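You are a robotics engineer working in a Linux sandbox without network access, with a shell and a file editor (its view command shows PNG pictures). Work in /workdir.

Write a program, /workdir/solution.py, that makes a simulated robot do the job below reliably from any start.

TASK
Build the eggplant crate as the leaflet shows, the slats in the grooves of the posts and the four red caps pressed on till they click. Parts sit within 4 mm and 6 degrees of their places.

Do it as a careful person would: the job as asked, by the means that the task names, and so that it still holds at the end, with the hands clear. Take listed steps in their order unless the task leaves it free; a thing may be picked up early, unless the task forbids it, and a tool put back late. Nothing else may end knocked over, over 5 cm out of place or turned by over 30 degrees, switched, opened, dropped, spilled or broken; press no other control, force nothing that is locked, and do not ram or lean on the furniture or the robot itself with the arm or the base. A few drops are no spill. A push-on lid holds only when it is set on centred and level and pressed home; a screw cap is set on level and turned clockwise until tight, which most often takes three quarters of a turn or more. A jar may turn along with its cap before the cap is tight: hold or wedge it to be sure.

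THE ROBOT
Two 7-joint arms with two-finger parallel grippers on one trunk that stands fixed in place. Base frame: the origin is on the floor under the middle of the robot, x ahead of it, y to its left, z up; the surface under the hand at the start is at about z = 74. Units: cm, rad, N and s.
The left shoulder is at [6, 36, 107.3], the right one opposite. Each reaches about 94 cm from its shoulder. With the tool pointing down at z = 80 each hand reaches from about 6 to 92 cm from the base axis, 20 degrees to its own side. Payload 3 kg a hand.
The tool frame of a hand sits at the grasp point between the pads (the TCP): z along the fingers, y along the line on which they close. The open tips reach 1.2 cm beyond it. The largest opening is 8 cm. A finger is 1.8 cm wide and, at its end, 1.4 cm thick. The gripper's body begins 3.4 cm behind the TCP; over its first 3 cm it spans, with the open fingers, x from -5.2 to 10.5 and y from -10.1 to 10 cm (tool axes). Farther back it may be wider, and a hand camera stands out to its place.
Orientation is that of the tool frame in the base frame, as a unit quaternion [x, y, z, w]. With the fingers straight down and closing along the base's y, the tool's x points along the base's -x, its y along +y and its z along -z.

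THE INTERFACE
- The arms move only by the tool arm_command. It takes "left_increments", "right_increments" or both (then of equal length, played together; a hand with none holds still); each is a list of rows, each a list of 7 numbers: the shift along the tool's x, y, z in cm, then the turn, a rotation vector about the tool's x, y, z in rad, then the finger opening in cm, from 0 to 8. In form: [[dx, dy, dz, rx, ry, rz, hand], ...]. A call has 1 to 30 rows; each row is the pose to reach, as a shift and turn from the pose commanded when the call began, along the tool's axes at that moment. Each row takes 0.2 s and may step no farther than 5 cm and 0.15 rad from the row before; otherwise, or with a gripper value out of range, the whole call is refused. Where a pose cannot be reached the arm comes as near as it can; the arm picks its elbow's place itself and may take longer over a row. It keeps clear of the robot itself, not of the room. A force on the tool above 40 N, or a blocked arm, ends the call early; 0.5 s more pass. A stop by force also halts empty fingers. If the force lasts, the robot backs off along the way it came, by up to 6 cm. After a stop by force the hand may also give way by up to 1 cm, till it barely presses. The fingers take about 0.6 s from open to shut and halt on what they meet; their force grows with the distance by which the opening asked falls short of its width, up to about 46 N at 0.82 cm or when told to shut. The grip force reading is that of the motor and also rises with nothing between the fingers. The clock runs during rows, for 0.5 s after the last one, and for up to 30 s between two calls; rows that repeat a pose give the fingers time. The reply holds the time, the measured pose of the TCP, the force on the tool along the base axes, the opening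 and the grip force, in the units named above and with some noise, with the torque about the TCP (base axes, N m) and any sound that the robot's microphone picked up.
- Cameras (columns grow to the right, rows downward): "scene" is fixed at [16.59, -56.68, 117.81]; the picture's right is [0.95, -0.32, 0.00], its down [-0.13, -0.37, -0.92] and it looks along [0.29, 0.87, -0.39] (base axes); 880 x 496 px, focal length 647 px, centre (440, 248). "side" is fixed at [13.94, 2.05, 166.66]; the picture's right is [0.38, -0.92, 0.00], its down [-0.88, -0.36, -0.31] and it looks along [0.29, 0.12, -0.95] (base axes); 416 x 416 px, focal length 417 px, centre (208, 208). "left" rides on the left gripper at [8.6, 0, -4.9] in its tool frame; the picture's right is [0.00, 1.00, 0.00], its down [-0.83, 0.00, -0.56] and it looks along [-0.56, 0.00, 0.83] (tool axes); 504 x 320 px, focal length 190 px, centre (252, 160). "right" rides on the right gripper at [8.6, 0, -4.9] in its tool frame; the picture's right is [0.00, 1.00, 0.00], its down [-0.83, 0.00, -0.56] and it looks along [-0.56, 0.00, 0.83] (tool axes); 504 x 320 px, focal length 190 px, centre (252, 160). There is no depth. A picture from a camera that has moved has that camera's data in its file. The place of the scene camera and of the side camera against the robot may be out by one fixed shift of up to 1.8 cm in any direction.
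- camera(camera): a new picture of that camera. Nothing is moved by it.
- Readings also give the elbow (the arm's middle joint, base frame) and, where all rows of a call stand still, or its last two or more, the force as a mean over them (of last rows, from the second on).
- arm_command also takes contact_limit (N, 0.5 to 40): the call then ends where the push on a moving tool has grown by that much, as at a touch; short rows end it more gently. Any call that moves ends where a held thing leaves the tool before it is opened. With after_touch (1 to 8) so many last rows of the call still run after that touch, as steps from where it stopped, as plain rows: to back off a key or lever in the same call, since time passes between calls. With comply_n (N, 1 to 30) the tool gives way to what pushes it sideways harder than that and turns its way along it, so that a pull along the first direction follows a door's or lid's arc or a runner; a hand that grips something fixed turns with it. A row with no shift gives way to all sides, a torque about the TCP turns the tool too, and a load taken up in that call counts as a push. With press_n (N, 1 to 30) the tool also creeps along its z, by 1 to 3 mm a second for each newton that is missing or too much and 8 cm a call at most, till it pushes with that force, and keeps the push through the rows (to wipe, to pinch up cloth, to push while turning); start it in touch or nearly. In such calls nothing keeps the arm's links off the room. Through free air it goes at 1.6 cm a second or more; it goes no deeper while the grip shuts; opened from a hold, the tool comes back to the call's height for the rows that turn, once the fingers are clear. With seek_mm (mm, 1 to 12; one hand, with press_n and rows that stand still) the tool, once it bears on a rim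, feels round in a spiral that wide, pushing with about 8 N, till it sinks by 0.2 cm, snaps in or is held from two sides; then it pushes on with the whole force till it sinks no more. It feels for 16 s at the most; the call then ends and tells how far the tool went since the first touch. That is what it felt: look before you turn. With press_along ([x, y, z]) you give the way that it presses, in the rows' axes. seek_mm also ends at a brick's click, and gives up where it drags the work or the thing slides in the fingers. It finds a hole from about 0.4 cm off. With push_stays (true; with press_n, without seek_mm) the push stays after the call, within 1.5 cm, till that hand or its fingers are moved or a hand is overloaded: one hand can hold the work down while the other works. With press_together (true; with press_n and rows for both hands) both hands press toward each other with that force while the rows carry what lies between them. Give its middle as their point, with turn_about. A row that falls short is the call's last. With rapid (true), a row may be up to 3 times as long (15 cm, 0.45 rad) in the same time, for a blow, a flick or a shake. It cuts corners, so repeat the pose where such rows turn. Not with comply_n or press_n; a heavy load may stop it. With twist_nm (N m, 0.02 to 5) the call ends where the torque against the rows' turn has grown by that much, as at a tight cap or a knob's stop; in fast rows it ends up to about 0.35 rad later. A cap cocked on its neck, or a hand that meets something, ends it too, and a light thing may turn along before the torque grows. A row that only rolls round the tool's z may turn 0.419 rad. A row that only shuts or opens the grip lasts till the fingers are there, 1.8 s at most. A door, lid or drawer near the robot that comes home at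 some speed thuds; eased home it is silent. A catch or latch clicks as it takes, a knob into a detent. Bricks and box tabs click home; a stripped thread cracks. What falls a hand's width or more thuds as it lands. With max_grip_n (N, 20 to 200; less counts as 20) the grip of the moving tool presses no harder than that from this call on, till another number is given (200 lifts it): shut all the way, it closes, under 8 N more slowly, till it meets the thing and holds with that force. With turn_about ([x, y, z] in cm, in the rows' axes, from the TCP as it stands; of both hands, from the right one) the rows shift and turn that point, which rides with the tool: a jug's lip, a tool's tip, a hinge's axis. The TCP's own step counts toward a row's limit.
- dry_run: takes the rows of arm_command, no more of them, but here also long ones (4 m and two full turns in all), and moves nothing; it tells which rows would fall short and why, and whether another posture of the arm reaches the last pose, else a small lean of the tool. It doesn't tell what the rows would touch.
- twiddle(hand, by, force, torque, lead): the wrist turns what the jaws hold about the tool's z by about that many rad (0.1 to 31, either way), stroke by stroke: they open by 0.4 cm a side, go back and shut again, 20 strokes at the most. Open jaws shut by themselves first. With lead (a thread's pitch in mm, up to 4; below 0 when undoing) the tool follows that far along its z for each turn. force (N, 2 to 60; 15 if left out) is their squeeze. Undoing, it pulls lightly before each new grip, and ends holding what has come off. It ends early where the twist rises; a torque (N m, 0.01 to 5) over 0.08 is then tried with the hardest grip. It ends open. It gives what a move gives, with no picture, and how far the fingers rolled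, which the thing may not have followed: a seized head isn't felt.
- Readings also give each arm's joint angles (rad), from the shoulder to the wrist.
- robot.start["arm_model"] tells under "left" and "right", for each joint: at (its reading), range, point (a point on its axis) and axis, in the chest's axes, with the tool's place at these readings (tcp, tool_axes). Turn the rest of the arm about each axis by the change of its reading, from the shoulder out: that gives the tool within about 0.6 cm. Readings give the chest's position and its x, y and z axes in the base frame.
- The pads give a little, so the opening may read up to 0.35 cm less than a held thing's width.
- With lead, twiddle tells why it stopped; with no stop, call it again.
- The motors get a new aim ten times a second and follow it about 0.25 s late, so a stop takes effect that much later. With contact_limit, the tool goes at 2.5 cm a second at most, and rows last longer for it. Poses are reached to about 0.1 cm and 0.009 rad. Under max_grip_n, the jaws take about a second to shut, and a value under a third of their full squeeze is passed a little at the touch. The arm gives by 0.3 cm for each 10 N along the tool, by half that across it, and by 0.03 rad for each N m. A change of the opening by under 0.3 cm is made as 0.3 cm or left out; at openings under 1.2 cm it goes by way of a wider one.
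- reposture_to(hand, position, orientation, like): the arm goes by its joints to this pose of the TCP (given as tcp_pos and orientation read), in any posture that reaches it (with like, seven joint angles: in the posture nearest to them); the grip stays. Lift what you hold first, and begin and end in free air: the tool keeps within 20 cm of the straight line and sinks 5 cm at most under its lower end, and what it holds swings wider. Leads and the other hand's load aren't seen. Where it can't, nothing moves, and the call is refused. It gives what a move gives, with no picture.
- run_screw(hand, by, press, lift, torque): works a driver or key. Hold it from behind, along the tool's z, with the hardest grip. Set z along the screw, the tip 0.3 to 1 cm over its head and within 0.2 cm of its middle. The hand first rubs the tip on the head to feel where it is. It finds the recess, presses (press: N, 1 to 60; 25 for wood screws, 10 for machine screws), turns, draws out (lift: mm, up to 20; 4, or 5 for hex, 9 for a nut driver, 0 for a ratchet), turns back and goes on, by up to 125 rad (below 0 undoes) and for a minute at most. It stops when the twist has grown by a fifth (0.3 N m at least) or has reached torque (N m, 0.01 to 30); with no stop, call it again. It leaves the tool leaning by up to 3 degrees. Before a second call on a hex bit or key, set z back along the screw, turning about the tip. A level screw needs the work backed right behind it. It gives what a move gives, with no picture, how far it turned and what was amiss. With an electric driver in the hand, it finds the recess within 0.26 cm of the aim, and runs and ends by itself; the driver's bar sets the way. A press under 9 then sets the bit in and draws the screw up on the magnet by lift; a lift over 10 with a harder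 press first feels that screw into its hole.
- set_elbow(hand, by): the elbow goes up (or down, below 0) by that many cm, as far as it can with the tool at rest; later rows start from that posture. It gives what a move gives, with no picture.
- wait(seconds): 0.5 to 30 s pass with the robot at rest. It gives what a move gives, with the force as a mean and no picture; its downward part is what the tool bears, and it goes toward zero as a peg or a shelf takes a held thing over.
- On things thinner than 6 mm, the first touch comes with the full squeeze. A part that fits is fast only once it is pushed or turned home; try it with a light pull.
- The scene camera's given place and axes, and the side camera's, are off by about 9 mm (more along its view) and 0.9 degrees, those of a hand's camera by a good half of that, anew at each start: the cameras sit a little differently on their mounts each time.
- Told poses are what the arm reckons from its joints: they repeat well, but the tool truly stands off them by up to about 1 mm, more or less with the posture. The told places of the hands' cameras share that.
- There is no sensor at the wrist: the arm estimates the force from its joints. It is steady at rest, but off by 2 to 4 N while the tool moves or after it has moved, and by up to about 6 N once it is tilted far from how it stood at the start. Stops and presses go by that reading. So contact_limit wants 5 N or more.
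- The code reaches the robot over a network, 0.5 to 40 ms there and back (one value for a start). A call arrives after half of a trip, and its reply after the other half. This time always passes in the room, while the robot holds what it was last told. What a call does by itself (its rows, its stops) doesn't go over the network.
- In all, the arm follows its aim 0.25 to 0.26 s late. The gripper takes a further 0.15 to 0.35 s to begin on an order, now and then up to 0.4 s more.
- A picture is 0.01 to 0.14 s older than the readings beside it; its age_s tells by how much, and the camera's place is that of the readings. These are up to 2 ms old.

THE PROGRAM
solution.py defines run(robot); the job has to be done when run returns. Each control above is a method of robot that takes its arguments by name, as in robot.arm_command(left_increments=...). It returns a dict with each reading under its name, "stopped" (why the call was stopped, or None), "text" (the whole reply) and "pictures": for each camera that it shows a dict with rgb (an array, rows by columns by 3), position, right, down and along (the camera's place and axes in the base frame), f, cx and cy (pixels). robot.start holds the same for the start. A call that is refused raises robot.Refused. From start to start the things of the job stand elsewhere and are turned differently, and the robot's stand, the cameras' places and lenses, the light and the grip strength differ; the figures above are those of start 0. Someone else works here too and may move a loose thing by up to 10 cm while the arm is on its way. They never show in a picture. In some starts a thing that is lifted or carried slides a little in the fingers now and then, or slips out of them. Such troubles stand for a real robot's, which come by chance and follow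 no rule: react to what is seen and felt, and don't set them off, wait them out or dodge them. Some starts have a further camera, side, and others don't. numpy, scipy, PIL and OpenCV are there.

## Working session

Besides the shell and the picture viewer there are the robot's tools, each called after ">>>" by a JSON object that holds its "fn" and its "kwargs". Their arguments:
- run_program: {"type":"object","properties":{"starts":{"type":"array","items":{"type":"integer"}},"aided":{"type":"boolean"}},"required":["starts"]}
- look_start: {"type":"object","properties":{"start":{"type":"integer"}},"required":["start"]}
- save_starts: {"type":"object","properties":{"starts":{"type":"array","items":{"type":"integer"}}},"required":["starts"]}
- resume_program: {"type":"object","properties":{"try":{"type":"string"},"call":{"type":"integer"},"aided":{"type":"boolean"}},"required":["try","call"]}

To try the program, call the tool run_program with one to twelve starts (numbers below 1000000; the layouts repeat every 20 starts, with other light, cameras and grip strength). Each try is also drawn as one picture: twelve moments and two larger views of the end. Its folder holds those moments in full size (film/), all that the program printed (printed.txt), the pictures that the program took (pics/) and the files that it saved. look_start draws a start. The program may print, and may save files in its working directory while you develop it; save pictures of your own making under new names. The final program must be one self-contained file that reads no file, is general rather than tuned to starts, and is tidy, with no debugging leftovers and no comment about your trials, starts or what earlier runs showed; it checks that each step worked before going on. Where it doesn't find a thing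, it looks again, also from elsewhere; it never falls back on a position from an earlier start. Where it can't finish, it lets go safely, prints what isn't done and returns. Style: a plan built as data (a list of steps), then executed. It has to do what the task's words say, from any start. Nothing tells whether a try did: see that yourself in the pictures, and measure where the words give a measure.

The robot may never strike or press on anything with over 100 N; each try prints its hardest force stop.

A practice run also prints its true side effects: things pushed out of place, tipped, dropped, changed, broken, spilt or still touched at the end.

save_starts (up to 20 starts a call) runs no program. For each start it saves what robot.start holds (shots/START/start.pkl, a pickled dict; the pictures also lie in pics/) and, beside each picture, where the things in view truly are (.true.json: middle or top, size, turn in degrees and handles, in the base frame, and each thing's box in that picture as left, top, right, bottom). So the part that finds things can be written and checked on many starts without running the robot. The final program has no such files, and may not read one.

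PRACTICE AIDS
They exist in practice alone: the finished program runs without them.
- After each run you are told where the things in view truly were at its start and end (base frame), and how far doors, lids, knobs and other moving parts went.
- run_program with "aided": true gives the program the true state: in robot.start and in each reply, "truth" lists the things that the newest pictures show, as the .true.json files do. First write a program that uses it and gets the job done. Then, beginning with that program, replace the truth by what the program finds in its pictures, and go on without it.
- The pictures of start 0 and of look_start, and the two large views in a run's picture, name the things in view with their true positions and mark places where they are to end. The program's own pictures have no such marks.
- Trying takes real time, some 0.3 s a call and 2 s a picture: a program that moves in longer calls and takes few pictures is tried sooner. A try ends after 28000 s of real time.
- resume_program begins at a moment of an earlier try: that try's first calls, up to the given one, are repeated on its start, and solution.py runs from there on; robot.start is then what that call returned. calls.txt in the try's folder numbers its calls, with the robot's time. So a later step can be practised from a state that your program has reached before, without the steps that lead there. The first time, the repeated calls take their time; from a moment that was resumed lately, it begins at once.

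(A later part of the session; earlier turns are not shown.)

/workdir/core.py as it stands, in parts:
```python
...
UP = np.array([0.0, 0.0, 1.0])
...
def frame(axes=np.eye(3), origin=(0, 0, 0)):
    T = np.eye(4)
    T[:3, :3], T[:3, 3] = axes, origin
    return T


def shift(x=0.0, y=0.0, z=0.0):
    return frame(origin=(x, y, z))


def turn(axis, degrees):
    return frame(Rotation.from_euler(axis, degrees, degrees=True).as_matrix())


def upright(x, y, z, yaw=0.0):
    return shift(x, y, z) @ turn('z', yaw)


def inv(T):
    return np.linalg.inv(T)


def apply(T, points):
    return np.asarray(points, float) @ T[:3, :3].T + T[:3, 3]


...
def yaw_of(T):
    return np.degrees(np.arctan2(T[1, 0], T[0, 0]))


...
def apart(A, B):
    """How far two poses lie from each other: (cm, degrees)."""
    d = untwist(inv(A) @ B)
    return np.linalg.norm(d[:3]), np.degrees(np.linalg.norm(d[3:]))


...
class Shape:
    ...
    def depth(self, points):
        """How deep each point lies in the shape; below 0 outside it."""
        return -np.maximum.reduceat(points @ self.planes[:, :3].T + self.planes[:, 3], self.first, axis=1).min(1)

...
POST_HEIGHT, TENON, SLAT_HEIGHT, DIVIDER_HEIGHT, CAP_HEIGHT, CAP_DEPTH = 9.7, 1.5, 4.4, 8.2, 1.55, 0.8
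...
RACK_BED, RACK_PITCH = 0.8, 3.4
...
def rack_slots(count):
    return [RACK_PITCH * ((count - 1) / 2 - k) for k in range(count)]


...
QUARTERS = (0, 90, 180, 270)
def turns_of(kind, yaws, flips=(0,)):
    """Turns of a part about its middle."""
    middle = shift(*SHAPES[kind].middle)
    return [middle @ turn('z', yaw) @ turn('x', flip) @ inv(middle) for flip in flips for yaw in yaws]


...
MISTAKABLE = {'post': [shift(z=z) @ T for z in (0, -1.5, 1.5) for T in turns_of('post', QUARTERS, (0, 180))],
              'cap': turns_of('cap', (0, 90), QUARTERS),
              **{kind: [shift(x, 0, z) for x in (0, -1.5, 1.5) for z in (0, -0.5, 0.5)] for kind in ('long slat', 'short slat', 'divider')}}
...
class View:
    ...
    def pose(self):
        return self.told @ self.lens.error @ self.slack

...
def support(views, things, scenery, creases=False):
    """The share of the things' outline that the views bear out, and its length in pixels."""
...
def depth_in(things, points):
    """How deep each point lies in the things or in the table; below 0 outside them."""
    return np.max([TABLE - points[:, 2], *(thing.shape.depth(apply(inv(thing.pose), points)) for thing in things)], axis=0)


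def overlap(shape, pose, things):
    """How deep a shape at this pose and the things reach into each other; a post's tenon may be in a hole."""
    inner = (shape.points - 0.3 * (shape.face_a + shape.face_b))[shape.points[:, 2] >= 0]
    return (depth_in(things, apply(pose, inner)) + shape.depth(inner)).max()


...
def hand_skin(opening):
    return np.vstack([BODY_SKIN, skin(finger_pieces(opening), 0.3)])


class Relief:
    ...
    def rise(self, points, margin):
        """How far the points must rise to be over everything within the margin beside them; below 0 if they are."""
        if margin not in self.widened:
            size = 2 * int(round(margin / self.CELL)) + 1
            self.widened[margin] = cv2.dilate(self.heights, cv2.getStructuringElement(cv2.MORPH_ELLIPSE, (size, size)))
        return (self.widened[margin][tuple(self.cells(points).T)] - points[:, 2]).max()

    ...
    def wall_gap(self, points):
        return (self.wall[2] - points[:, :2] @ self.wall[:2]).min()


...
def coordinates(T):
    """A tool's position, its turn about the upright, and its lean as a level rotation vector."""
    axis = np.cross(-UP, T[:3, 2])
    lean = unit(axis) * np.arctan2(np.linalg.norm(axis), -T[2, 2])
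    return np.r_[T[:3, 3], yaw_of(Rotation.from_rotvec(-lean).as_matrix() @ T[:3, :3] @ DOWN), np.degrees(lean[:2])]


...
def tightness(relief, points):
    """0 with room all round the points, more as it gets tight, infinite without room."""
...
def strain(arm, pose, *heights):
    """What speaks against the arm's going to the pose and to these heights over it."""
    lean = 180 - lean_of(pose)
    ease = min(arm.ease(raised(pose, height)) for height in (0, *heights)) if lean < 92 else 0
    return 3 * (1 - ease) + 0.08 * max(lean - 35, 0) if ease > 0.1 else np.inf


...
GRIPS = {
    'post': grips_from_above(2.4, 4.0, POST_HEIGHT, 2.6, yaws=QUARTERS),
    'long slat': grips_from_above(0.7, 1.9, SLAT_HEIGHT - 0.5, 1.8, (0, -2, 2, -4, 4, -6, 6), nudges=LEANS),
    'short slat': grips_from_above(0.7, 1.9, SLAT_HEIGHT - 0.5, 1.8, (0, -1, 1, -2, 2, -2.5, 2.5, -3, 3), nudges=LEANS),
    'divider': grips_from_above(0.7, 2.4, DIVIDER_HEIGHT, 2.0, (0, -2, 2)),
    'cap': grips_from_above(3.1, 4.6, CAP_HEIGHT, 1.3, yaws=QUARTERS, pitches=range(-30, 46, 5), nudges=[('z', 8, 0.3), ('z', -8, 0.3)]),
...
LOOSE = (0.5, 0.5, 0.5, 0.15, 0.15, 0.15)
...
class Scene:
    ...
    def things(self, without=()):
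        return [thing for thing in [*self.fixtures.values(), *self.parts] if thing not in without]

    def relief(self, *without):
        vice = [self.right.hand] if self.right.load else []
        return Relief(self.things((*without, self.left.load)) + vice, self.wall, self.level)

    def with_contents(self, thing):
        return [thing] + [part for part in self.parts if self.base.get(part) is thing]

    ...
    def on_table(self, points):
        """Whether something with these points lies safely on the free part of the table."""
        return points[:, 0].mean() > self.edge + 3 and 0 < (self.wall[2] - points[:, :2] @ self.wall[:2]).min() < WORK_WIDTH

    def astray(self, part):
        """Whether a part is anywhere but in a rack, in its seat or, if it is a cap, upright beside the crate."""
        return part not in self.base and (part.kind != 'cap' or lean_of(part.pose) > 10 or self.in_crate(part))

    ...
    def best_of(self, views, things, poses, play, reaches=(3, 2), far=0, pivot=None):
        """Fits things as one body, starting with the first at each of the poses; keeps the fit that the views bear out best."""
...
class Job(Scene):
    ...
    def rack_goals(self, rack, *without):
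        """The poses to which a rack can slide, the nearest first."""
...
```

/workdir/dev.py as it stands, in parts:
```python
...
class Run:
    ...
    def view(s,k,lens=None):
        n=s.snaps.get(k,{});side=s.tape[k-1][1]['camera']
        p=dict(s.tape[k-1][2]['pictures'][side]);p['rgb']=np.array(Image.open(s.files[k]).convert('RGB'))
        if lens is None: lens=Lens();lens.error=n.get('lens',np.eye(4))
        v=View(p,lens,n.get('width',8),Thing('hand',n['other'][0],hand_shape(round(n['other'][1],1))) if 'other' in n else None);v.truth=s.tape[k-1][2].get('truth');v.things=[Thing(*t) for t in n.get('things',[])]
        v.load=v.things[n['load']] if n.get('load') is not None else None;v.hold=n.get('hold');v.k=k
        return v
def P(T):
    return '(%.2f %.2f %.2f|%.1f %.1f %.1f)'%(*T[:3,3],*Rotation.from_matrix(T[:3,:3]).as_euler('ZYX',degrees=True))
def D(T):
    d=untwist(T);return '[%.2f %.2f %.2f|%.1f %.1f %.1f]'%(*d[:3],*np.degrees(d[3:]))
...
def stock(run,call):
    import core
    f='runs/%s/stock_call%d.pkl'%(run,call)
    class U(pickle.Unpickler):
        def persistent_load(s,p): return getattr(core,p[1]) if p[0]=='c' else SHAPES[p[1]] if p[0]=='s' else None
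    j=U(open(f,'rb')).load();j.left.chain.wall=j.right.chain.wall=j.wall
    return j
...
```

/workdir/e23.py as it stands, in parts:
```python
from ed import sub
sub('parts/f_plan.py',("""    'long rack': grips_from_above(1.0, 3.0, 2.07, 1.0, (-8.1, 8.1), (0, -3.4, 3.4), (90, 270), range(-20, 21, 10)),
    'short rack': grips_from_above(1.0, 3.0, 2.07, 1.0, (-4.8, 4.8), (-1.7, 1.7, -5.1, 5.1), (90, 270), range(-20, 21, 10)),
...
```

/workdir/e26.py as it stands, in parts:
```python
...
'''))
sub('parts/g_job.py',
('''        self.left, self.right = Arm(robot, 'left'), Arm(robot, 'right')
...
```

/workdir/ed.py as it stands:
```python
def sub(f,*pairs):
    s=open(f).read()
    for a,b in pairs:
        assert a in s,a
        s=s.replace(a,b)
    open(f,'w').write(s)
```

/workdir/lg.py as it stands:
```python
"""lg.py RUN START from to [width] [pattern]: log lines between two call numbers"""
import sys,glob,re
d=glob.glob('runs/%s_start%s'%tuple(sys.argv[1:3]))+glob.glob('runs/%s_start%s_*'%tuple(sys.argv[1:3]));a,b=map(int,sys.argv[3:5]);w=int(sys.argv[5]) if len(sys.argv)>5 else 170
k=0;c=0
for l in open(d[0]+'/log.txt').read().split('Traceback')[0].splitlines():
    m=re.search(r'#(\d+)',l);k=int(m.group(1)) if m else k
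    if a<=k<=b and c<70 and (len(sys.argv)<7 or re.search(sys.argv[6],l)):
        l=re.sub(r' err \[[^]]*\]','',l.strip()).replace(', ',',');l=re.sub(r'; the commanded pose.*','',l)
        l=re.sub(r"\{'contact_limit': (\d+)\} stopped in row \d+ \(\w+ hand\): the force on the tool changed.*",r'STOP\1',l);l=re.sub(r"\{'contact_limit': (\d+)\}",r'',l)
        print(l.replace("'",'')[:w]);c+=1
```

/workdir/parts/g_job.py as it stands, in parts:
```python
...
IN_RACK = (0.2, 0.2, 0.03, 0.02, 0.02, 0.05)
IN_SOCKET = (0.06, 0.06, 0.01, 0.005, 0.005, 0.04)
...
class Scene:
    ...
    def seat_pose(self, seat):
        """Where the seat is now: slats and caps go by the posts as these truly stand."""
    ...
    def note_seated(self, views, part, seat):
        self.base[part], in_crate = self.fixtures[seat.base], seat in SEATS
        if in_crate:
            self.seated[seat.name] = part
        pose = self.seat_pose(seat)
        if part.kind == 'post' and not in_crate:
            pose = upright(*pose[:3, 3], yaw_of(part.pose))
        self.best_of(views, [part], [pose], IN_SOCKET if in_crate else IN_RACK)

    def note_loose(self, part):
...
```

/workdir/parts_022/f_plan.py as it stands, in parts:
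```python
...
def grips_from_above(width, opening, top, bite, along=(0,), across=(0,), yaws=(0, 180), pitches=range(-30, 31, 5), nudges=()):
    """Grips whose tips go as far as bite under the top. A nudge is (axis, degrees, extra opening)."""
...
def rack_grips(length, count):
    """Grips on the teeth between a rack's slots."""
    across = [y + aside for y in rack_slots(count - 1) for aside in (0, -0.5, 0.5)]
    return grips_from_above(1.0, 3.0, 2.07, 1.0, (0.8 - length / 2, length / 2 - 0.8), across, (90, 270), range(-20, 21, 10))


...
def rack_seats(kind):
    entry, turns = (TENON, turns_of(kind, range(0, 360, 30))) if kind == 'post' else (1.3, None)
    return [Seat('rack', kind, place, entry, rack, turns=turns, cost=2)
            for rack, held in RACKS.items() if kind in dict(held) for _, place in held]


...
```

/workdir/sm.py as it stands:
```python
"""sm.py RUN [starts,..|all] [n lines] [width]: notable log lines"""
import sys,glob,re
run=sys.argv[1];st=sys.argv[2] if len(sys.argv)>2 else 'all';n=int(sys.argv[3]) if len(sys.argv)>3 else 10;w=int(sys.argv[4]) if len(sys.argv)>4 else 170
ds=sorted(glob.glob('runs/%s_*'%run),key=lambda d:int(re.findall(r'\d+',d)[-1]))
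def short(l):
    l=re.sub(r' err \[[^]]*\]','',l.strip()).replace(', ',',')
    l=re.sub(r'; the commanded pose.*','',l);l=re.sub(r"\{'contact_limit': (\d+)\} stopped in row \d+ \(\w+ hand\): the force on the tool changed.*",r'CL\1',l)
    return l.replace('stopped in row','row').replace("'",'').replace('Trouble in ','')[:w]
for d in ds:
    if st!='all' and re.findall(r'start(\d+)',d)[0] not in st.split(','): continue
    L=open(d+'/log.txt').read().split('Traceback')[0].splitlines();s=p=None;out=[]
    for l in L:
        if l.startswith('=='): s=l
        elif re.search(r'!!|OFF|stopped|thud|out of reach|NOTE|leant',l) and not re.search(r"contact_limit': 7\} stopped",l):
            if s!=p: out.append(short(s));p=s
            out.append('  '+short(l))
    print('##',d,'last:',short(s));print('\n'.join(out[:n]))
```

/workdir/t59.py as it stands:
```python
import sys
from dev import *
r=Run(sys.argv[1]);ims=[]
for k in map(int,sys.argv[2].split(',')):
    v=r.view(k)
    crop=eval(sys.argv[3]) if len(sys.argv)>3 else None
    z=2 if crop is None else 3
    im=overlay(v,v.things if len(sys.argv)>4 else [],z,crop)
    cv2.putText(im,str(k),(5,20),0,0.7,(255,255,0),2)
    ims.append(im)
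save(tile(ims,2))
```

```bash
cd /workdir && cat parts/d_search.py; sed -n 60,154p parts/a_geometry.py
```

```text
# ------------------------------------------------------------------ finding loose parts

class Edgels:
    """The edges in a view that border on a material and that the scenery doesn't account for."""

    def __init__(self, view, scenery, material):
        self.view = view
        dx, dy = (cv2.Sobel(100 * np.log(view.soft + 20), cv2.CV_32F, k, 1 - k).astype(np.int16) for k in (1, 0))
        hands = sum(view.mask(hand) for hand in view.hands)
        wanted = cv2.dilate(colours(view)[material], np.ones((5, 5))) > 0.6 + cv2.dilate(hands, np.ones((9, 9)))
        y, x = np.nonzero(wanted & (cv2.Canny(dx, dy, 28, 45, L2gradient=True) > 0))
        slopes = np.stack([dx[y, x], dy[y, x]], axis=2).astype(float)
        pixels, normals = np.c_[x, y].astype(float), unit(slopes[np.arange(len(x)), np.linalg.norm(slopes, axis=2).argmax(1)])
        loose = view.shows(pixels)
        for thing in scenery:
            edges = Edges(view, thing, scenery)
            if len(edges.index):
                near = cKDTree(edges.pixels).query(pixels, 4)[1].clip(0, len(edges.index) - 1)
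                way, across = pixels[:, None] - edges.pixels[near], edges.normals[near]
                same = (abs((way * across).sum(2)) < 1.5) & (abs((normals[:, None] * across).sum(2)) > 0.85)
                loose &= ~(same & (np.linalg.norm(way, axis=2) < 2 + edges.length[near])).any(1)
        self.pixels, normals = pixels[loose], normals[loose]
        self.planes = unit(np.c_[normals, -(normals * (self.pixels - view.centre)).sum(1) / view.focal]) @ view.pose[:3, :3].T
        numbers = np.full(wanted.shape, -1)
        numbers[y[loose], x[loose]] = np.arange(loose.sum())
        gap, nearest = distance_transform_edt(numbers < 0, return_indices=True)
        self.closeness, self.nearest = np.exp(-0.5 * gap ** 2), numbers[tuple(nearest)]

    def meet(self, points):
        """How near each point is seen to an edge, from 0 to 1, and the normal of the plane through that edge and the eye."""
        x, y = np.moveaxis(self.view.project(points).clip(0, self.view.limit).round().astype(int), -1, 0)
        return self.closeness[y, x], self.planes[self.nearest[y, x]]


def edge_cloud(views, scenery, material):
    """Points on unknown edges that several views agree on, and the way that the edge runs at each."""
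    seen = [edgels for edgels in (Edgels(view, scenery, material) for view in views) if len(edgels.pixels)]
    heights, cloud = TABLE + np.arange(0, 15, 0.1)[:, None], [np.zeros((0, 6))]
    for edgels in seen:
        points = edgels.view.on_level(edgels.pixels[::1 + len(edgels.pixels) // 1500, None], heights)
        votes = sum(other.meet(points)[0] for other in seen)
        likely = votes > 3.2
        scatter = sum(w[:, None, None] * n[:, None] * n[..., None] for w, n in (other.meet(points[likely]) for other in seen))
        spread, axes = np.linalg.eigh(scatter)
        votes[likely] -= 12 * spread[:, 0] + 2 * (spread[:, 1] < 0.15)
        tangents = np.zeros_like(points)
        tangents[likely] = axes[..., 0]
        best = np.arange(len(points)), votes.argmax(1)
        cloud.append(np.c_[points[best], tangents[best]][votes[best] > 3.2])
    cloud = np.vstack(cloud)
    leaflet = [thing for thing in scenery if thing.kind == 'leaflet']
    cloud = cloud[(depth_in(scenery, cloud[:, :3]) < -0.22) & ((depth_in(leaflet, cloud[:, :3]) < -0.7) | (cloud[:, 2] < TABLE + 0.8))]
    cloud = cloud[(cloud[:, :2] > TABLE_AREA[0]).all(1) & (cloud[:, :2] < TABLE_AREA[1]).all(1)]
    return cloud[np.unique(np.round(cloud[:, :3] / 0.25), axis=0, return_index=True)[1]]


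def depth_in(things, points):
    """How deep each point lies in the things or in the table; below 0 outside them."""
    return np.max([TABLE - points[:, 2], *(thing.shape.depth(apply(inv(thing.pose), points)) for thing in things)], axis=0)


def overlap(shape, pose, things):
    """How deep a shape at this pose and the things reach into each other; a post's tenon may be in a hole."""
    inner = (shape.points - 0.3 * (shape.face_a + shape.face_b))[shape.points[:, 2] >= 0]
    return (depth_in(things, apply(pose, inner)) + shape.depth(inner)).max()


@lru_cache(maxsize=None)
def edge_field(kind):
    """Over a grid round the shape: its corner, and the nearest edge's tangent, scaled by how near that is."""
    shape = SHAPES[kind]
    corner = shape.corners.min(0) - 0.6
    grid = np.moveaxis(np.mgrid[tuple(slice(a, b, 0.1) for a, b in zip(corner, shape.corners.max(0) + 0.7))], 0, -1)
    nearest = cKDTree(shape.points).query(grid)[1]
    tangents = shape.tangents[nearest]
    way = grid - shape.points[nearest]
    gap = np.linalg.norm(way - tangents * (way * tangents).sum(-1, keepdims=True).clip(-0.15, 0.15), axis=-1, keepdims=True)
    return corner, tangents * np.exp(-0.5 * (gap / 0.18) ** 2)


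def poses_along(cloud, kind, scenery, count=10):
    """The poses of a part that lay its edges through the most points of the cloud."""
    shape, (corner, field) = SHAPES[kind], edge_field(kind)
    lengths = np.bincount(shape.edge, shape.step)[shape.edge]
    anchors = np.flatnonzero(lengths > 0.6 * lengths.max())[::2]
    rolls = Rotation.from_euler('z', np.arange(0, 360, 15)[:, None], degrees=True).as_matrix()
    turns = (axes_along(shape.tangents[anchors])[:, None] @ rolls).reshape(-1, 3, 3)
    origins = shape.points[anchors].repeat(len(rolls), 0)
    unused, found = np.ones(len(cloud), bool), []
    for _ in range(min(len(cloud), 12)):
        way = cloud[None, :, :3] - cloud[:, None, :3]
        in_line = (np.linalg.norm(np.cross(way, cloud[:, None, 3:]), axis=2) < 0.2 + 0.04 * np.linalg.norm(way, axis=2)) & unused
        in_line &= (abs(cloud[:, 3:] @ cloud[:, 3:].T) > 0.97) & (np.linalg.norm(way, axis=2) < shape.radius)
        run = in_line[in_line.sum(1).argmax()]
        if run.sum() < 4:
            break
        unused &= ~run
        middle = cloud[run, :3].mean(0)
        near = cloud[np.linalg.norm(cloud[:, :3] - middle, axis=1) < 2 * shape.radius]
        near = near[::1 + len(near) // 250]
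        axes = axes_along(np.linalg.svd(cloud[run, :3] - middle)[2][:1])[0]
        for sense in (axes, axes * (1, -1, -1)):
            back = turns @ sense.T
            cells = np.round(((near[:, :3] - middle) @ back.transpose(0, 2, 1) + origins[:, None] - corner) / 0.1).astype(int)
            tangents = field[tuple(np.moveaxis(cells.clip(0, np.subtract(field.shape[:3], 1)), -1, 0))]
            merit = (((near[:, 3:] @ back.transpose(0, 2, 1)) * tangents).sum(2) ** 2).sum(1)
            found += [(merit[k], shift(*middle) @ inv(frame(back[k], origins[k]))) for k in np.argsort(-merit)[:15]]
    poses = []
    for _, pose in sorted(found, key=lambda result: -result[0]):
        corners = apply(pose, shape.corners)
        new = all(cKDTree(apply(other, shape.corners)).query(corners)[0].max() > 0.6 for other in poses)
        if new and len(poses) < count and overlap(shape, pose, scenery) < 0.55:
            poses.append(pose)
    return poses


def axes_along(directions):
    """For each direction, axes whose z runs that way."""
    x = unit(np.cross(directions, np.eye(3)[abs(directions).argmin(1)]))
    return np.stack([x, np.cross(directions, x), directions], axis=2)
    return np.r_[T[:3, 3], Rotation.from_matrix(T[:3, :3]).as_rotvec()]


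def yaw_of(T):
    return np.degrees(np.arctan2(T[1, 0], T[0, 0]))


def lean_of(T):
    return np.degrees(np.arccos(np.clip(T[2, 2], -1, 1)))


def wrap(degrees):
    return (degrees + 180) % 360 - 180


def apart(A, B):
    """How far two poses lie from each other: (cm, degrees)."""
    d = untwist(inv(A) @ B)
    return np.linalg.norm(d[:3]), np.degrees(np.linalg.norm(d[3:]))


def loft(*levels):
    """The corners of a convex piece given by rectangles (z, x0, x1, y0, y1)."""
    return np.array([(x, y, z) for z, x0, x1, y0, y1 in levels for x in (x0, x1) for y in (y0, y1)], float)


def box(x0, x1, y0, y1, z0, z1):
    return loft((z0, x0, x1, y0, y1), (z1, x0, x1, y0, y1))


def hull_planes(piece):
    planes = ConvexHull(piece).equations
    return planes[np.unique(planes.round(5) + 0.0, axis=0, return_index=True)[1]]


class Shape:
    """A union of convex pieces, with points along its outer edges."""

    def __init__(self, pieces, spacing=0.25):
        self.pieces = [np.asarray(piece, float) for piece in pieces]
        self.faces = [hull_planes(piece) for piece in self.pieces]
        self.planes = np.vstack(self.faces)
        self.first = np.cumsum([0] + [len(planes) for planes in self.faces[:-1]])
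        self.corners = np.vstack(self.pieces)
        self.middle = (self.corners.min(0) + self.corners.max(0)) / 2
        self.radius = np.linalg.norm(self.corners - self.middle, axis=1).max()
        rows = np.vstack([self._sample(number, *edge, spacing) for number, edge in enumerate(self._edges())])
        self.points, self.tangents, self.face_a, self.face_b = (rows[:, k:k + 3] for k in (0, 3, 6, 9))
        self.step, self.from_end, self.edge = rows[:, 12], rows[:, 13], rows[:, 14].astype(int)

    def _edges(self):
        for piece, planes in zip(self.pieces, self.faces):
            on = abs(piece @ planes[:, :3].T + planes[:, 3]) < 1e-4
            for a, b in itertools.combinations(range(len(planes)), 2):
                ends = piece[on[:, a] & on[:, b]]
                if len(ends) >= 2:
                    along = ends @ np.cross(planes[a, :3], planes[b, :3])
                    yield ends[along.argmin()], ends[along.argmax()], planes[a, :3], planes[b, :3]

    def _sample(self, number, start, end, a, b, spacing):
        length, tangent = np.linalg.norm(end - start), unit(end - start)
        count = int(round(length / spacing))
        along = (np.arange(count) + 0.5) * length / max(count, 1)
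        points = start + np.outer(along, tangent)
        free = np.maximum(*(self.depth(points + 0.02 * way) for way in (np.cross(a, tangent) + a, np.cross(tangent, b) + b))) <= 0
        same = np.tile(np.r_[tangent, a, b, length / max(count, 1)], (count, 1))
        return np.c_[points, same, np.minimum(along, length - along), np.full(count, number)][free]

    def depth(self, points):
        """How deep each point lies in the shape; below 0 outside it."""
        return -np.maximum.reduceat(points @ self.planes[:, :3].T + self.planes[:, 3], self.first, axis=1).min(1)

    def hides(self, eye, points, grown=-0.002):
        """Which of the points this shape covers when seen from eye, all in the shape's frame."""
        rays, to_middle = unit(points - eye), self.middle - eye
        near = to_middle @ to_middle - (rays @ to_middle) ** 2 < (self.radius + 0.3) ** 2
        hidden = np.zeros(len(points), bool)
        if near.any():
            rate = (points[near] - eye) @ self.planes[:, :3].T
            t = -(self.planes[:, :3] @ eye + self.planes[:, 3] - grown) / np.where(rate == 0, 1e-12, rate)
            enter = np.maximum.reduceat(np.where(rate < 0, t, 0), self.first, axis=1)
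            leave = np.minimum.reduceat(np.where(rate >= 0, t, 1), self.first, axis=1)
            hidden[near] = (np.maximum(enter, 0) < np.minimum(leave, 1)).any(1)
        return hidden


class Thing:
    """A shape at a pose in the base frame."""

    def __init__(self, kind, pose, shape=None):
        self.kind, self.pose, self.shape = kind, pose, shape or SHAPES[kind]

    @property
    def middle(self):
        return apply(self.pose, self.shape.middle)
```

```bash
cd /workdir && python lg.py 026 80 81 119 170 'best|truth|NOTE' 2>&1 | tail -22; cat t57.py
```

```text
best long slat (44.79 40.32 74.81|-13.4 -0.1 0.8) d [-0.01 0.04 0.03|1.2 -0.0 -0.0] 0.96
best long slat (43.97 36.96 74.85|-13.3 0.1 0.4) d [-0.02 -0.03 0.06|0.2 0.1 0.1] 0.96
best long slat (43.19 33.67 74.84|-13.5 -0.2 0.2) d [-0.01 -0.03 0.05|-0.1 -0.2 -0.1] 0.92
best short slat (39.63 -1.11 74.91|-5.3 0.1 -0.1) d [-0.02 0.07 0.09|0.0 0.2 -0.2] 0.95
best short slat (39.33 -4.52 74.87|-5.5 0.3 -0.2) d [-0.02 0.03 0.04|-0.1 0.5 -0.2] 0.94
best short slat (39.01 -7.93 74.86|-5.4 0.3 -0.4) d [0.00 0.01 0.04|-0.4 0.2 -0.1] 0.94
best short slat (38.70 -11.42 74.87|-5.4 0.2 -2.0) d [-0.01 -0.09 0.05|-2.0 0.1 -0.2] 0.94
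best divider (38.36 -14.82 74.74|-4.8 0.3 -0.5) d [-0.01 -0.08 -0.07|-0.3 0.0 0.5] 0.94
best post (36.33 22.70 75.97|-91.5 -0.0 -0.1) d [0.02 -0.05 0.01|-0.2 0.0 0.0] 0.89
best post (37.19 16.44 83.39|-0.7 -0.1 -0.2) d [-0.05 0.01 -0.01|0.1 0.3 0.9] 0.33
best post (36.00 11.92 75.99|-92.4 0.0 -0.1) d [-0.01 -0.03 0.03|-0.2 0.0 -1.0] 0.85
best post (60.99 7.77 75.86|92.6 0.2 0.1) d [-0.02 0.01 0.03|0.1 0.2 -0.7] 0.92
best cap (29.70 19.07 74.47|38.5 0.5 0.0) d [-0.01 -0.01 0.09|0.0 0.5 0.0] 0.85
best cap (30.54 10.52 74.46|-22.7 -0.1 -1.1) d [0.00 -0.01 0.07|-1.1 -0.1 -0.2] 0.83
best cap (29.70 34.94 73.99|8.3 -0.9 0.1) d [0.02 -0.00 -0.01|0.1 -0.9 -0.2] 0.91
best cap (50.58 1.01 74.04|-14.2 -0.3 0.5) d [-0.02 0.04 0.04|0.5 -0.3 0.1] 0.93
best post (36.24 17.22 85.81|88.1 -0.2 179.9) d [-11.69 11.03 9.98|-133.3 -120.9 -0.4] 0.75
best post (36.22 17.22 85.79|88.1 -0.2 179.7) d [-0.00 -0.02 0.03|-0.1 0.0 0.0] 0.76
best post (36.23 17.22 85.65|88.2 -0.2 179.7) d [0.01 0.01 0.14|-0.0 -0.1 -0.0] 0.71
best post (36.23 17.22 85.64|88.2 -0.2 179.7) d [-0.00 0.00 0.01|0.0 0.0 -0.0] 0.71
NOTE stock: missing [] astray [(post,[36.3,17.2,81.5],180)]
NOTE   choose 38.1 table w2.4   post (36.23 17.22 85.64|88.2 -0.2 179.7) at [36,17,85,178,2,60] put [54,-10,75,-150,15,-26] open 3.7 6.1s
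from dev import *
import sys
# redo drop_absent + search + last inspect from recorded views
name,c0,c1=sys.argv[1],int(sys.argv[2]),int(sys.argv[3]);R=Run(name);j=stock(name,c1)
ks=[k for k in R.calls if c0<k<=c1];print(ks)
v0=R.view(ks[0],j.left.lens)
# start from the things as they were at the first view
j.parts=[];j.base={};j.seated={}
for t in v0.things:
    if t.kind in j.fixtures: j.fixtures[t.kind].pose=t.pose
    else:
        j.parts.append(t)
        for f in ('floor',*RACKS):
            if t.kind!='cap' and j.fixtures[f].shape.depth(apply(inv(j.fixtures[f].pose),t.pose[:3,3:].T*(1,1,0)+(0,0,TABLE+0.3)))[0]>0 and t.pose[2,3]<77: j.base[t]=j.fixtures[f]
for s in SEATS:
    for t in j.parts:
        if j.sits_in(t,s): j.seated[s.name]=t
V=[R.view(k,j.left.lens) for k in ks];n=int(sys.argv[4])
j.drop_absent(V[:n]);print('missing',j.missing())
t=time.time();j.search(V[:n]);print('missing',j.missing(),'%.0fs'%(time.time()-t))
for a,b in eval(sys.argv[5]):
    if j.missing(): j.search(V[a:b]+V[n-2:n]);print('missing',j.missing())
for p in j.parts:
    if j.astray(p): print(p.kind,P(p.pose),p.middle.round(1),'%.2f'%support(V,[p],j.things(),True)[0])
```

```bash
cd /workdir && cat > t62.py <<'EOF'
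from dev import *
name='026_start80';R=Run(name);j=stock(name,119)
ks=[k for k in R.calls if 81<k<=119];print(ks)
V=[R.view(k,j.left.lens) for k in ks]
p=[p for p in j.parts if j.astray(p)][0];rack=j.fixtures['post rack'];print(P(rack.pose))
for yaw in QUARTERS:
    T=rack.pose@shift(0,-2.7,1.95)@turn('z',yaw)
    p.pose=T
    print(yaw,'ov %.2f'%overlap(p.shape,T,j.things([p])),'%.2f'%j.best_of(V[-5:],[p],[T],LOOSE,(3,3,2)),P(p.pose),support(V[-5:],[p],j.things(),True),'ov %.2f'%overlap(p.shape,p.pose,j.things([p])))
sh=p.shape;sel=sh.points[:,2]>=0
inner=(sh.points-0.3*(sh.face_a+sh.face_b))[sel]
d=depth_in(j.things([p]),apply(p.pose,inner))+sh.depth(inner);k=d.argmax();print(sh.points[sel][k],inner[k],d[k])
EOF
python t62.py 2>&1 | tail
```

```text
[85, 88, 91, 94, 97, 104, 107, 110, 113, 116, 119]
(36.16 14.62 74.00|-1.7 -0.1 -0.0)
0 ov 0.70 0.00 (36.01 11.89 75.73|-1.8 0.0 0.1) (np.float64(0.8146874681584814), np.float64(381.59969506405963)) ov 0.83
90 ov 0.71 0.00 (36.03 11.88 75.77|88.0 0.2 -0.0) (np.float64(0.6800011293957997), np.float64(571.2793889583545)) ov 0.79
180 ov 0.71 0.00 (36.01 11.91 75.97|177.9 -0.2 -0.1) (np.float64(0.7161759071696727), np.float64(1122.5331878936381)) ov 0.68
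270 ov 0.70 0.00 (36.02 11.87 75.94|-91.7 -0.1 -0.1) (np.float64(0.9104395500481188), np.float64(522.6262584845366)) ov 0.67
[0.46 1.14 9.56] [0.73574351 0.86425649 9.32364842] 0.6717664480704589
```

```bash
cd /workdir && sed -i 's/shift(0,-2.7,1.95)/shift(0,2.7,1.95)/' t62.py && cat >> t62.py <<'EOF'
p.pose=frame(Rotation.from_euler('ZYX',(88.2,-0.2,179.7),degrees=True).as_matrix(),(36.23,17.22,85.64))
print(support(V[-5:],[p],j.things(),True))
T0=p.pose
for tw in MISTAKABLE['post']:
    s=j.best_of(V[-5:],[p],[T0@tw],LOOSE,(3,3,2));print(P(p.pose),'%.2f'%s,np.round(support(V[-5:],[p],j.things(),True),2),'%.2f'%overlap(p.shape,p.pose,j.things([p])))
EOF
python t62.py 2>&1 | tail -32
```

```text
[85, 88, 91, 94, 97, 104, 107, 110, 113, 116, 119]
(36.16 14.62 74.00|-1.7 -0.1 -0.0)
0 ov 0.60 0.00 (36.27 17.24 75.94|-1.8 -0.0 -0.1) (np.float64(0.8889625186395056), np.float64(1293.4778263863932)) ov 0.61
90 ov 0.60 0.00 (36.26 17.23 75.93|88.2 0.1 0.1) (np.float64(0.7114718767566073), np.float64(1403.195103161207)) ov 0.62
180 ov 0.60 0.00 (36.27 17.25 76.02|178.0 0.1 -0.2) (np.float64(0.6240879994210635), np.float64(1437.9939377567653)) ov 0.53
270 ov 0.60 0.00 (36.26 17.24 75.94|-91.8 -0.0 -0.1) (np.float64(0.7397591729471156), np.float64(1207.1659256771409)) ov 0.61
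[0.266 0.665 0.   ] [ 0.266  0.365 -0.3  ] 0.6065175175827733
(np.float64(0.7046697739094744), np.float64(1514.6520915736778))
(36.23 17.22 85.64|88.2 -0.2 179.7) 0.71 [7.10000e-01 1.51419e+03] 0.02
(36.25 17.22 85.62|-2.1 -0.2 -179.9) 0.65 [6.50000e-01 1.38569e+03] 0.04
(36.25 17.22 85.65|-91.7 0.2 -180.0) 0.59 [5.90000e-01 1.57951e+03] 0.01
(36.24 17.22 85.65|178.4 0.2 179.9) 0.64 [6.40000e-01 1.70379e+03] 0.01
(36.27 17.21 77.41|87.9 0.2 -0.2) 0.53 [5.30000e-01 1.73444e+03] -0.86
(36.27 17.22 77.50|-2.3 -0.1 -0.1) 0.54 [5.40000e-01 1.60606e+03] -0.95
(36.28 17.23 77.48|-92.2 -0.0 0.2) 0.52 [5.20000e-01 1.44003e+03] -0.93
(36.24 17.21 77.45|178.1 -0.3 0.2) 0.51 [5.1000e-01 1.5865e+03] -0.90
(36.25 17.24 87.08|87.8 0.1 179.9) 0.54 [5.40000e-01 1.72925e+03] -1.43
(36.25 17.28 87.06|-2.3 -0.2 179.5) 0.53 [5.30000e-01 1.57689e+03] -1.40
(36.26 17.28 87.07|-92.0 -0.5 -179.9) 0.50 [5.00000e-01 1.74495e+03] -1.41
(36.25 17.28 87.06|178.0 0.2 -179.5) 0.53 [5.30000e-01 1.88446e+03] -1.41
(36.28 17.24 79.01|88.2 -0.0 -0.2) 0.47 [4.70000e-01 1.92607e+03] -2.46
(36.28 17.24 79.00|-1.9 -0.2 0.1) 0.49 [4.90000e-01 1.76556e+03] -2.45
(36.27 17.23 79.00|-92.4 0.1 0.2) 0.47 [4.7000e-01 1.5945e+03] -2.45
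(36.27 17.23 78.92|177.9 0.1 0.1) 0.45 [4.50000e-01 1.74997e+03] -2.37
(36.26 17.23 84.10|88.3 -0.1 179.8) 0.00 [6.30000e-01 1.23879e+03] 1.23
(36.26 17.24 84.11|-1.9 -0.2 -180.0) 0.00 [5.90000e-01 1.14602e+03] 1.22
(36.26 17.23 84.11|-92.0 -0.0 179.9) 0.00 [5.60000e-01 1.26178e+03] 1.22
(36.26 17.23 84.10|178.2 0.0 179.9) 0.00 [6.00000e-01 1.35533e+03] 1.23
(36.26 17.23 75.93|88.1 0.1 0.1) 0.00 [7.10000e-01 1.40327e+03] 0.62
(36.27 17.24 75.94|-1.8 -0.0 -0.1) 0.00 [8.90000e-01 1.29332e+03] 0.61
(36.26 17.24 75.95|-91.8 -0.0 -0.1) 0.00 [7.4000e-01 1.2313e+03] 0.60
(36.27 17.25 76.03|178.0 0.1 -0.2) 0.00 [6.20000e-01 1.43875e+03] 0.52
```

```bash
cd /workdir && python - <<'EOF'
from ed import sub
sub('parts/d_search.py',("""    inner = (shape.points - 0.3 * (shape.face_a + shape.face_b))[shape.points[:, 2] >= 0]
""","""    inner = shape.points - 0.3 * (shape.face_a + shape.face_b)
    inner = inner[inner[:, 2] >= 0]
"""))
sub('parts/f_plan.py',("(TENON, turns_of(kind, range(0, 360, 30))) if kind == 'post'","(TENON, turns_of(kind, QUARTERS)) if kind == 'post'"))
sub('parts/g_job.py',("""        pose = self.seat_pose(seat)
        if part.kind == 'post' and not in_crate:
            pose = upright(*pose[:3, 3], yaw_of(part.pose))
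        self.best_of(views, [part], [pose], IN_SOCKET if in_crate else IN_RACK)
""","""        pose = min((self.seat_pose(seat) @ twirl for twirl in seat.turns), key=lambda pose: apart(pose, part.pose)[1])
        self.best_of(views, [part], [pose if part.kind == 'post' else self.seat_pose(seat)], IN_SOCKET if in_crate else IN_RACK)
"""))
EOF
python build.py hooks.py >/dev/null 2>&1; python t62.py 2>&1 | sed -n 3,7p; cat t48.py; python t59.py 026_start80 310,313,316,319 "(130,60,374,260)" 2>&1 | tail -3
```

```text
0 ov 0.00 0.89 (36.27 17.24 75.94|-1.8 -0.0 -0.1) (np.float64(0.8889625186395056), np.float64(1293.4778263863932)) ov 0.01
90 ov 0.00 0.71 (36.26 17.23 75.93|88.2 0.1 0.1) (np.float64(0.7114718767566073), np.float64(1403.195103161207)) ov 0.03
180 ov 0.00 0.62 (36.27 17.25 76.02|178.0 0.1 -0.2) (np.float64(0.6240879994210635), np.float64(1437.9939377567653)) ov -0.07
270 ov 0.00 0.74 (36.26 17.24 75.94|-91.8 -0.0 -0.1) (np.float64(0.7397591729471156), np.float64(1207.1659256771409)) ov 0.01
[0.266 0.665 0.   ] [ 0.266  0.365 -0.3  ] 0.6065175175827733
from dev import *
import sys
j=stock(sys.argv[1],int(sys.argv[2]));j.edge=getattr(j,'edge',44);j.homes={j.fixtures[k]:j.fixtures[k].pose for k in('long rack','short rack')};j.misses=[]
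class Stop(Exception): pass
def travel(goal,*a,**k): print('travel',np.round(coordinates(goal),1)); raise Stop
j.left.travel=travel;j.right.retrace=lambda:None
for p in j.parts:
    if j.astray(p) and (p.kind!='cap' or lean_of(p.pose)>20):
        print(p.kind,P(p.pose));t=time.time()
        print(show(j,j.choose([p],j.spare_seats(p),True)),'%.1f'%(time.time()-t))
        for name,f in (('drag',lambda:j.drag(p,0.5)),('unbuild',lambda:j.unbuild(p)),('pull',lambda:j.pull_away(p)),('drag0',lambda:j.drag(p,0))):
            t=time.time()
            try: print(name,f(),end=' ')
            except Stop:
                tb=sys.exc_info()[2]
                while tb:
                    L=tb.tb_frame.f_locals;fn=tb.tb_frame.f_code.co_name
                    if fn=='drag': print(name,[T[:2,3].round(1).tolist() for T in L['way']],end=' ')
                    if fn=='slide': print(name,L['thing'].kind,D(inv(L['thing'].pose)@L['goal']),end=' ')
                    tb=tb.tb_next
            print('%.1fs'%(time.time()-t))
```

View /workdir/v/a.png

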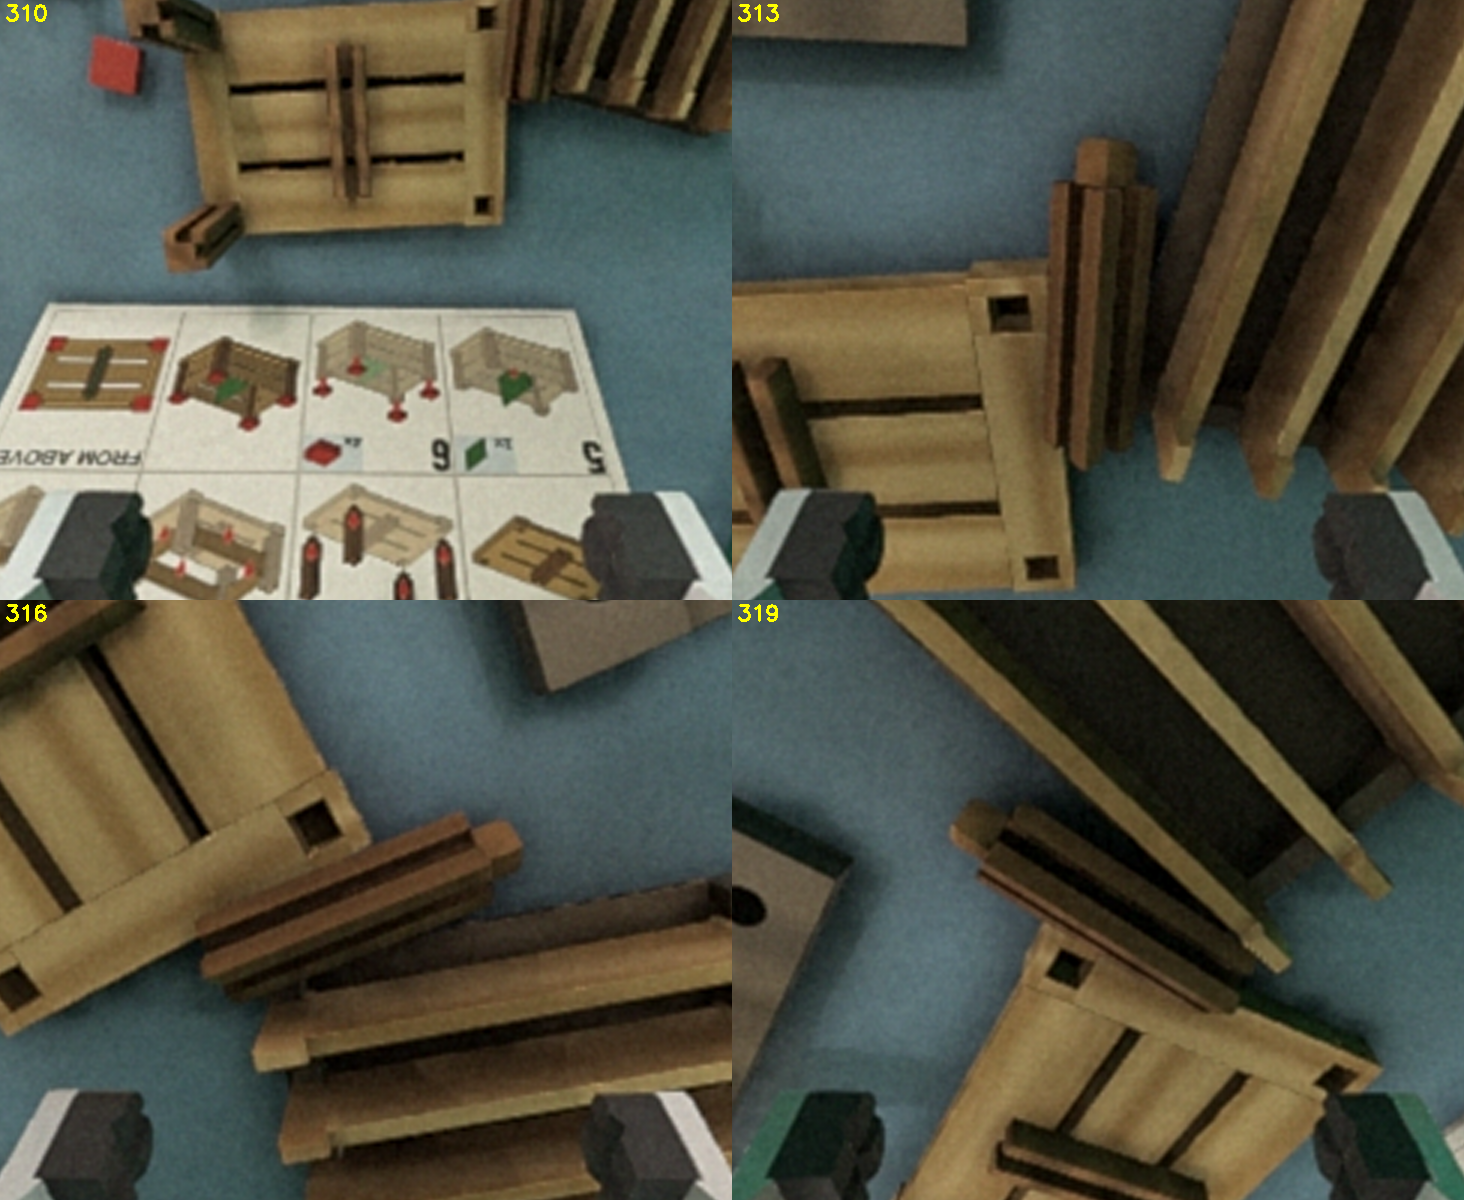

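```bash
cd /workdir && python t48.py 026_start80 322 2>&1 | tail; cat > t63.py <<'EOF'
from dev import *
j=stock('026_start80',322)
p=[p for p in j.parts if j.astray(p)][0];rack=j.fixtures['long rack'];print(P(rack.pose),j.wall,j.edge,P(j.fixtures['floor'].pose),P(j.fixtures['post rack'].pose))
g=j.rack_goals(rack,p);print(len(g),[D(inv(rack.pose)@x) for x in g[:5]])
rel=j.relief(*j.with_contents(rack),p);foot=rack.shape.points+0.2*UP
for x,y in ((0,0),(0,2),(0,4),(-2,3),(2,3)):
    pts=apply(shift(x,y)@rack.pose,foot);print(x,y,rel.rise(pts,0.5),rel.wall_gap(pts),j.on_table(pts),pts[:,0].mean())
EOF
python t63.py 2>&1 | tail
```

```text
post (42.91 29.33 75.71|91.8 -46.4 83.0)
NONE 1.7
drag False 0.4s
unbuild False 2.8s
pull False 0.6s
drag0 False 0.2s
(44.40 38.64 73.99|-13.4 -0.0 -0.0) [-1.66533454e-16  1.00000000e+00  5.31989804e+01] 24.75 (54.17 16.94 74.02|93.4 0.0 0.1) (36.19 14.62 74.00|-1.9 -0.1 -0.0)
186 ['[0.00 0.00 0.00|-0.0 -0.0 -0.0]', '[0.23 -0.97 -0.00|-0.0 -0.0 -0.0]', '[-0.23 0.97 0.00|-0.0 -0.0 -0.0]', '[0.00 0.00 0.00|0.0 -0.0 -10.0]', '[0.00 0.00 0.00|-0.0 -0.0 10.0]']
0 0 -0.18460199031581226 5.896178157086013 True 44.399764388114015
0 2 -0.18460199031581226 3.8961781570860126 True 44.399764388114015
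0 4 -0.18460199031581226 1.8961781570860126 True 44.399764388114015
-2 3 -0.18460199031581226 2.8961781570860126 True 42.399764388114015
2 3 -0.18460199031581226 2.8961781570860126 True 46.399764388114015
```

```bash
cd /workdir && cat >> t63.py <<'EOF'
outline = cKDTree(apply(p.pose, p.shape.points)[:, :2])
gap=lambda pose: min(outline.query(apply(pose, rack.shape.points)[:, :2])[0].min(), 7)
goals=[x for x in g if gap(x)>gap(rack.pose)+2];print(len(goals),gap(rack.pose))
here=j.relief();n=0
for grip in GRIPS['long rack']:
    T=rack.pose@grip.tool;pts=apply(T,hand_skin(grip.opening))
    t,s=tightness(here,pts),strain(j.left,T,10)
    if n<12 or t+s<np.inf: print(np.round(coordinates(T),1),t,s,'%.2f'%here.rise(pts,0.25))
    n+=1
    if n>60: break
EOF
python t63.py 2>&1 | tail -22
```

```text
(44.40 38.64 73.99|-13.4 -0.0 -0.0) [-1.66533454e-16  1.00000000e+00  5.31989804e+01] 24.75 (54.17 16.94 74.02|93.4 0.0 0.1) (36.19 14.62 74.00|-1.9 -0.1 -0.0)
186 ['[0.00 0.00 0.00|-0.0 -0.0 -0.0]', '[0.23 -0.97 -0.00|-0.0 -0.0 -0.0]', '[-0.23 0.97 0.00|-0.0 -0.0 -0.0]', '[0.00 0.00 0.00|0.0 -0.0 -10.0]', '[0.00 0.00 0.00|-0.0 -0.0 10.0]']
0 0 -0.18460199031581226 5.896178157086013 True 44.399764388114015
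0 2 -0.18460199031581226 3.8961781570860126 True 44.399764388114015
0 4 -0.18460199031581226 1.8961781570860126 True 44.399764388114015
-2 3 -0.18460199031581226 2.8961781570860126 True 42.399764388114015
2 3 -0.18460199031581226 2.8961781570860126 True 46.399764388114015
84 0.011670119166501403
[36.5 40.5 76.3 76.6 -0.  -0. ] inf inf 1.40
[36.5 40.5 76.4 76.6 -9.8  2.3] inf inf 3.32
[  36.5   40.5   76.3 -103.4   -0.    -0. ] inf inf 1.46
[  36.5   40.5   76.4 -103.4    9.7   -2.3] inf inf 3.31
[52.3 36.8 76.3 76.6 -0.  -0. ] inf inf 1.40
[52.3 36.8 76.4 76.6 -9.8  2.3] inf 1.3844667678035687 3.32
[  52.3   36.8   76.3 -103.4   -0.    -0. ] inf inf 1.47
[  52.3   36.8   76.4 -103.4    9.7   -2.3] inf 2.449433176132467 3.32
[36.4 40.  76.3 76.6 -0.  -0. ] inf inf 3.63
[36.4 40.  76.4 76.6 -9.8  2.3] inf inf 3.40
[  36.4   40.    76.3 -103.4   -0.    -0. ] inf inf 3.63
[  36.4   40.    76.4 -103.4    9.7   -2.3] inf inf 3.63
```

```bash
cd /workdir && python - <<'EOF'
from ed import sub
sub('parts/f_plan.py',('''    """Grips on the teeth between a rack's slots."""
    across = [y + aside for y in rack_slots(count - 1) for aside in (0, -0.5, 0.5)]
    return grips_from_above(1.0, 3.0, 2.07, 1.0, (0.8 - length / 2, length / 2 - 0.8), across, (90, 270), range(-20, 21, 10))
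''','''    """Grips on the teeth beside a rack's slots."""
    across = [y + aside for y in rack_slots(count + 1) for aside in (0, -0.5, 0.5) if abs(y + aside) < RACK_PITCH * count / 2 + 0.1]
    return grips_from_above(1.0, 3.0, 2.07, 1.0, (0.8 - length / 2, length / 2 - 0.8), across, (90, 270), range(-30, 31, 10))
'''))
EOF
python build.py hooks.py >/dev/null 2>&1; python t48.py 026_start80 322 2>&1 | tail -5; python sm.py 026 85 90 150 2>&1 | sed -n 41,90p | cut -c1-150
```

```text
NONE 2.0
drag False 0.4s
unbuild False 2.9s
pull False 0.8s
drag0 False 0.2s
  NOTE   choose 6.0 rack w2.4   post (33.30 2.14 75.26|-117.3 -2.7 -89.8) at [36,1,76,153,14,27] put [40,12,79,151,-29,-52] open 3.7 2.9s
  !! fit_part the left hand has no free way
== recover #574 t 1649
  #583 l (39.86 28.03 80.22|-118.9 60.3 -0.1) w 2.39 F [-0.3,-1.0,3.1] ey 33 CL9
  truth #586 LOAD d[0.01,-0.07,0.03] tilt 1/0.4; OFF corner cap [32.6,23.6,75.2] d[-0.2,1.0,-0.1] tilt 0
  #596 l (40.30 28.03 80.24|-123.5 60.6 0.5) w 2.39 F [-1.3,-0.4,2.4] ey 32 CL9
  #597 l (40.30 28.44 80.02|-121.2 60.5 0.8) w 2.39 F [0.15,-0.49,9.03] ey 32 {press_n: 12,seek_mm: 3,press_along: [-0.871454558917411,-0.003854382008
  truth #599 LOAD d[0.0,-0.06,0.07] tilt 1/0.2; OFF corner cap [32.3,24.6,75.2] d[-0.5,2.0,-0.1] tilt 0
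  #609 l (40.08 28.08 80.23|-120.8 60.5 0.8) w 2.39 F [0.1,-1.7,2.0] ey 32 CL9
  #610 l (40.28 28.24 78.84|-117.9 60.7 -0.2) w 2.39 F [0.09,-0.76,8.74] ey 31 {press_n: 12,seek_mm: 3,press_along: [-0.8703599713030149,-0.0064987879
== take_stock #612 t 1848
  truth #617 OFF corner cap [31.9,25.3,75.2] d[-0.9,2.7,-0.1] tilt 0
  NOTE stock: missing [post,cap] astray []
== take_stock #700 t 2028
  NOTE stock: missing [post,cap] astray []
== fit_part (post,1,1) #779 t 2166
  !! fit_part no post can be brought to its place
== take_stock #779 t 2166
  NOTE stock: missing [post,cap] astray []
== fit_part (post,1,1) #1234 t 2650
  !! fit_part no post can be brought to its place
== take_stock #1234 t 2650
  NOTE stock: missing [post] astray [(cap,[72.5,15.4,80.2],100)]
== fit_part (post,1,1) #1332 t 2854
  !! fit_part no post can be brought to its place
== take_stock #1332 t 2854
  NOTE stock: missing [post] astray [(cap,[72.5,15.4,80.2],168)]
== fit_part (post,1,1) #1379 t 2919
  !! fit_part no post can be brought to its place
== take_stock #1379 t 2919
  NOTE stock: missing [] astray [(cap,[72.5,15.4,80.2],12),(post,[40.6,28.8,81.5],180)]
== fit_part (post,1,1) #1430 t 2996
  NOTE   choose 22.3 table w2.4   post (40.61 28.76 85.60|151.1 -0.2 179.9) at [41,29,79,-119,53,-29] put [37,-3,75,-120,-26,15] open 3.7 1.6s
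  !! fit_part the post is not where it was
== take_stock #1433 t 3001
  NOTE stock: missing [post] astray [(cap,[72.5,15.4,80.2],168)]
== fit_part (post,1,1) #1483 t 3068
  !! fit_part no post can be brought to its place
```

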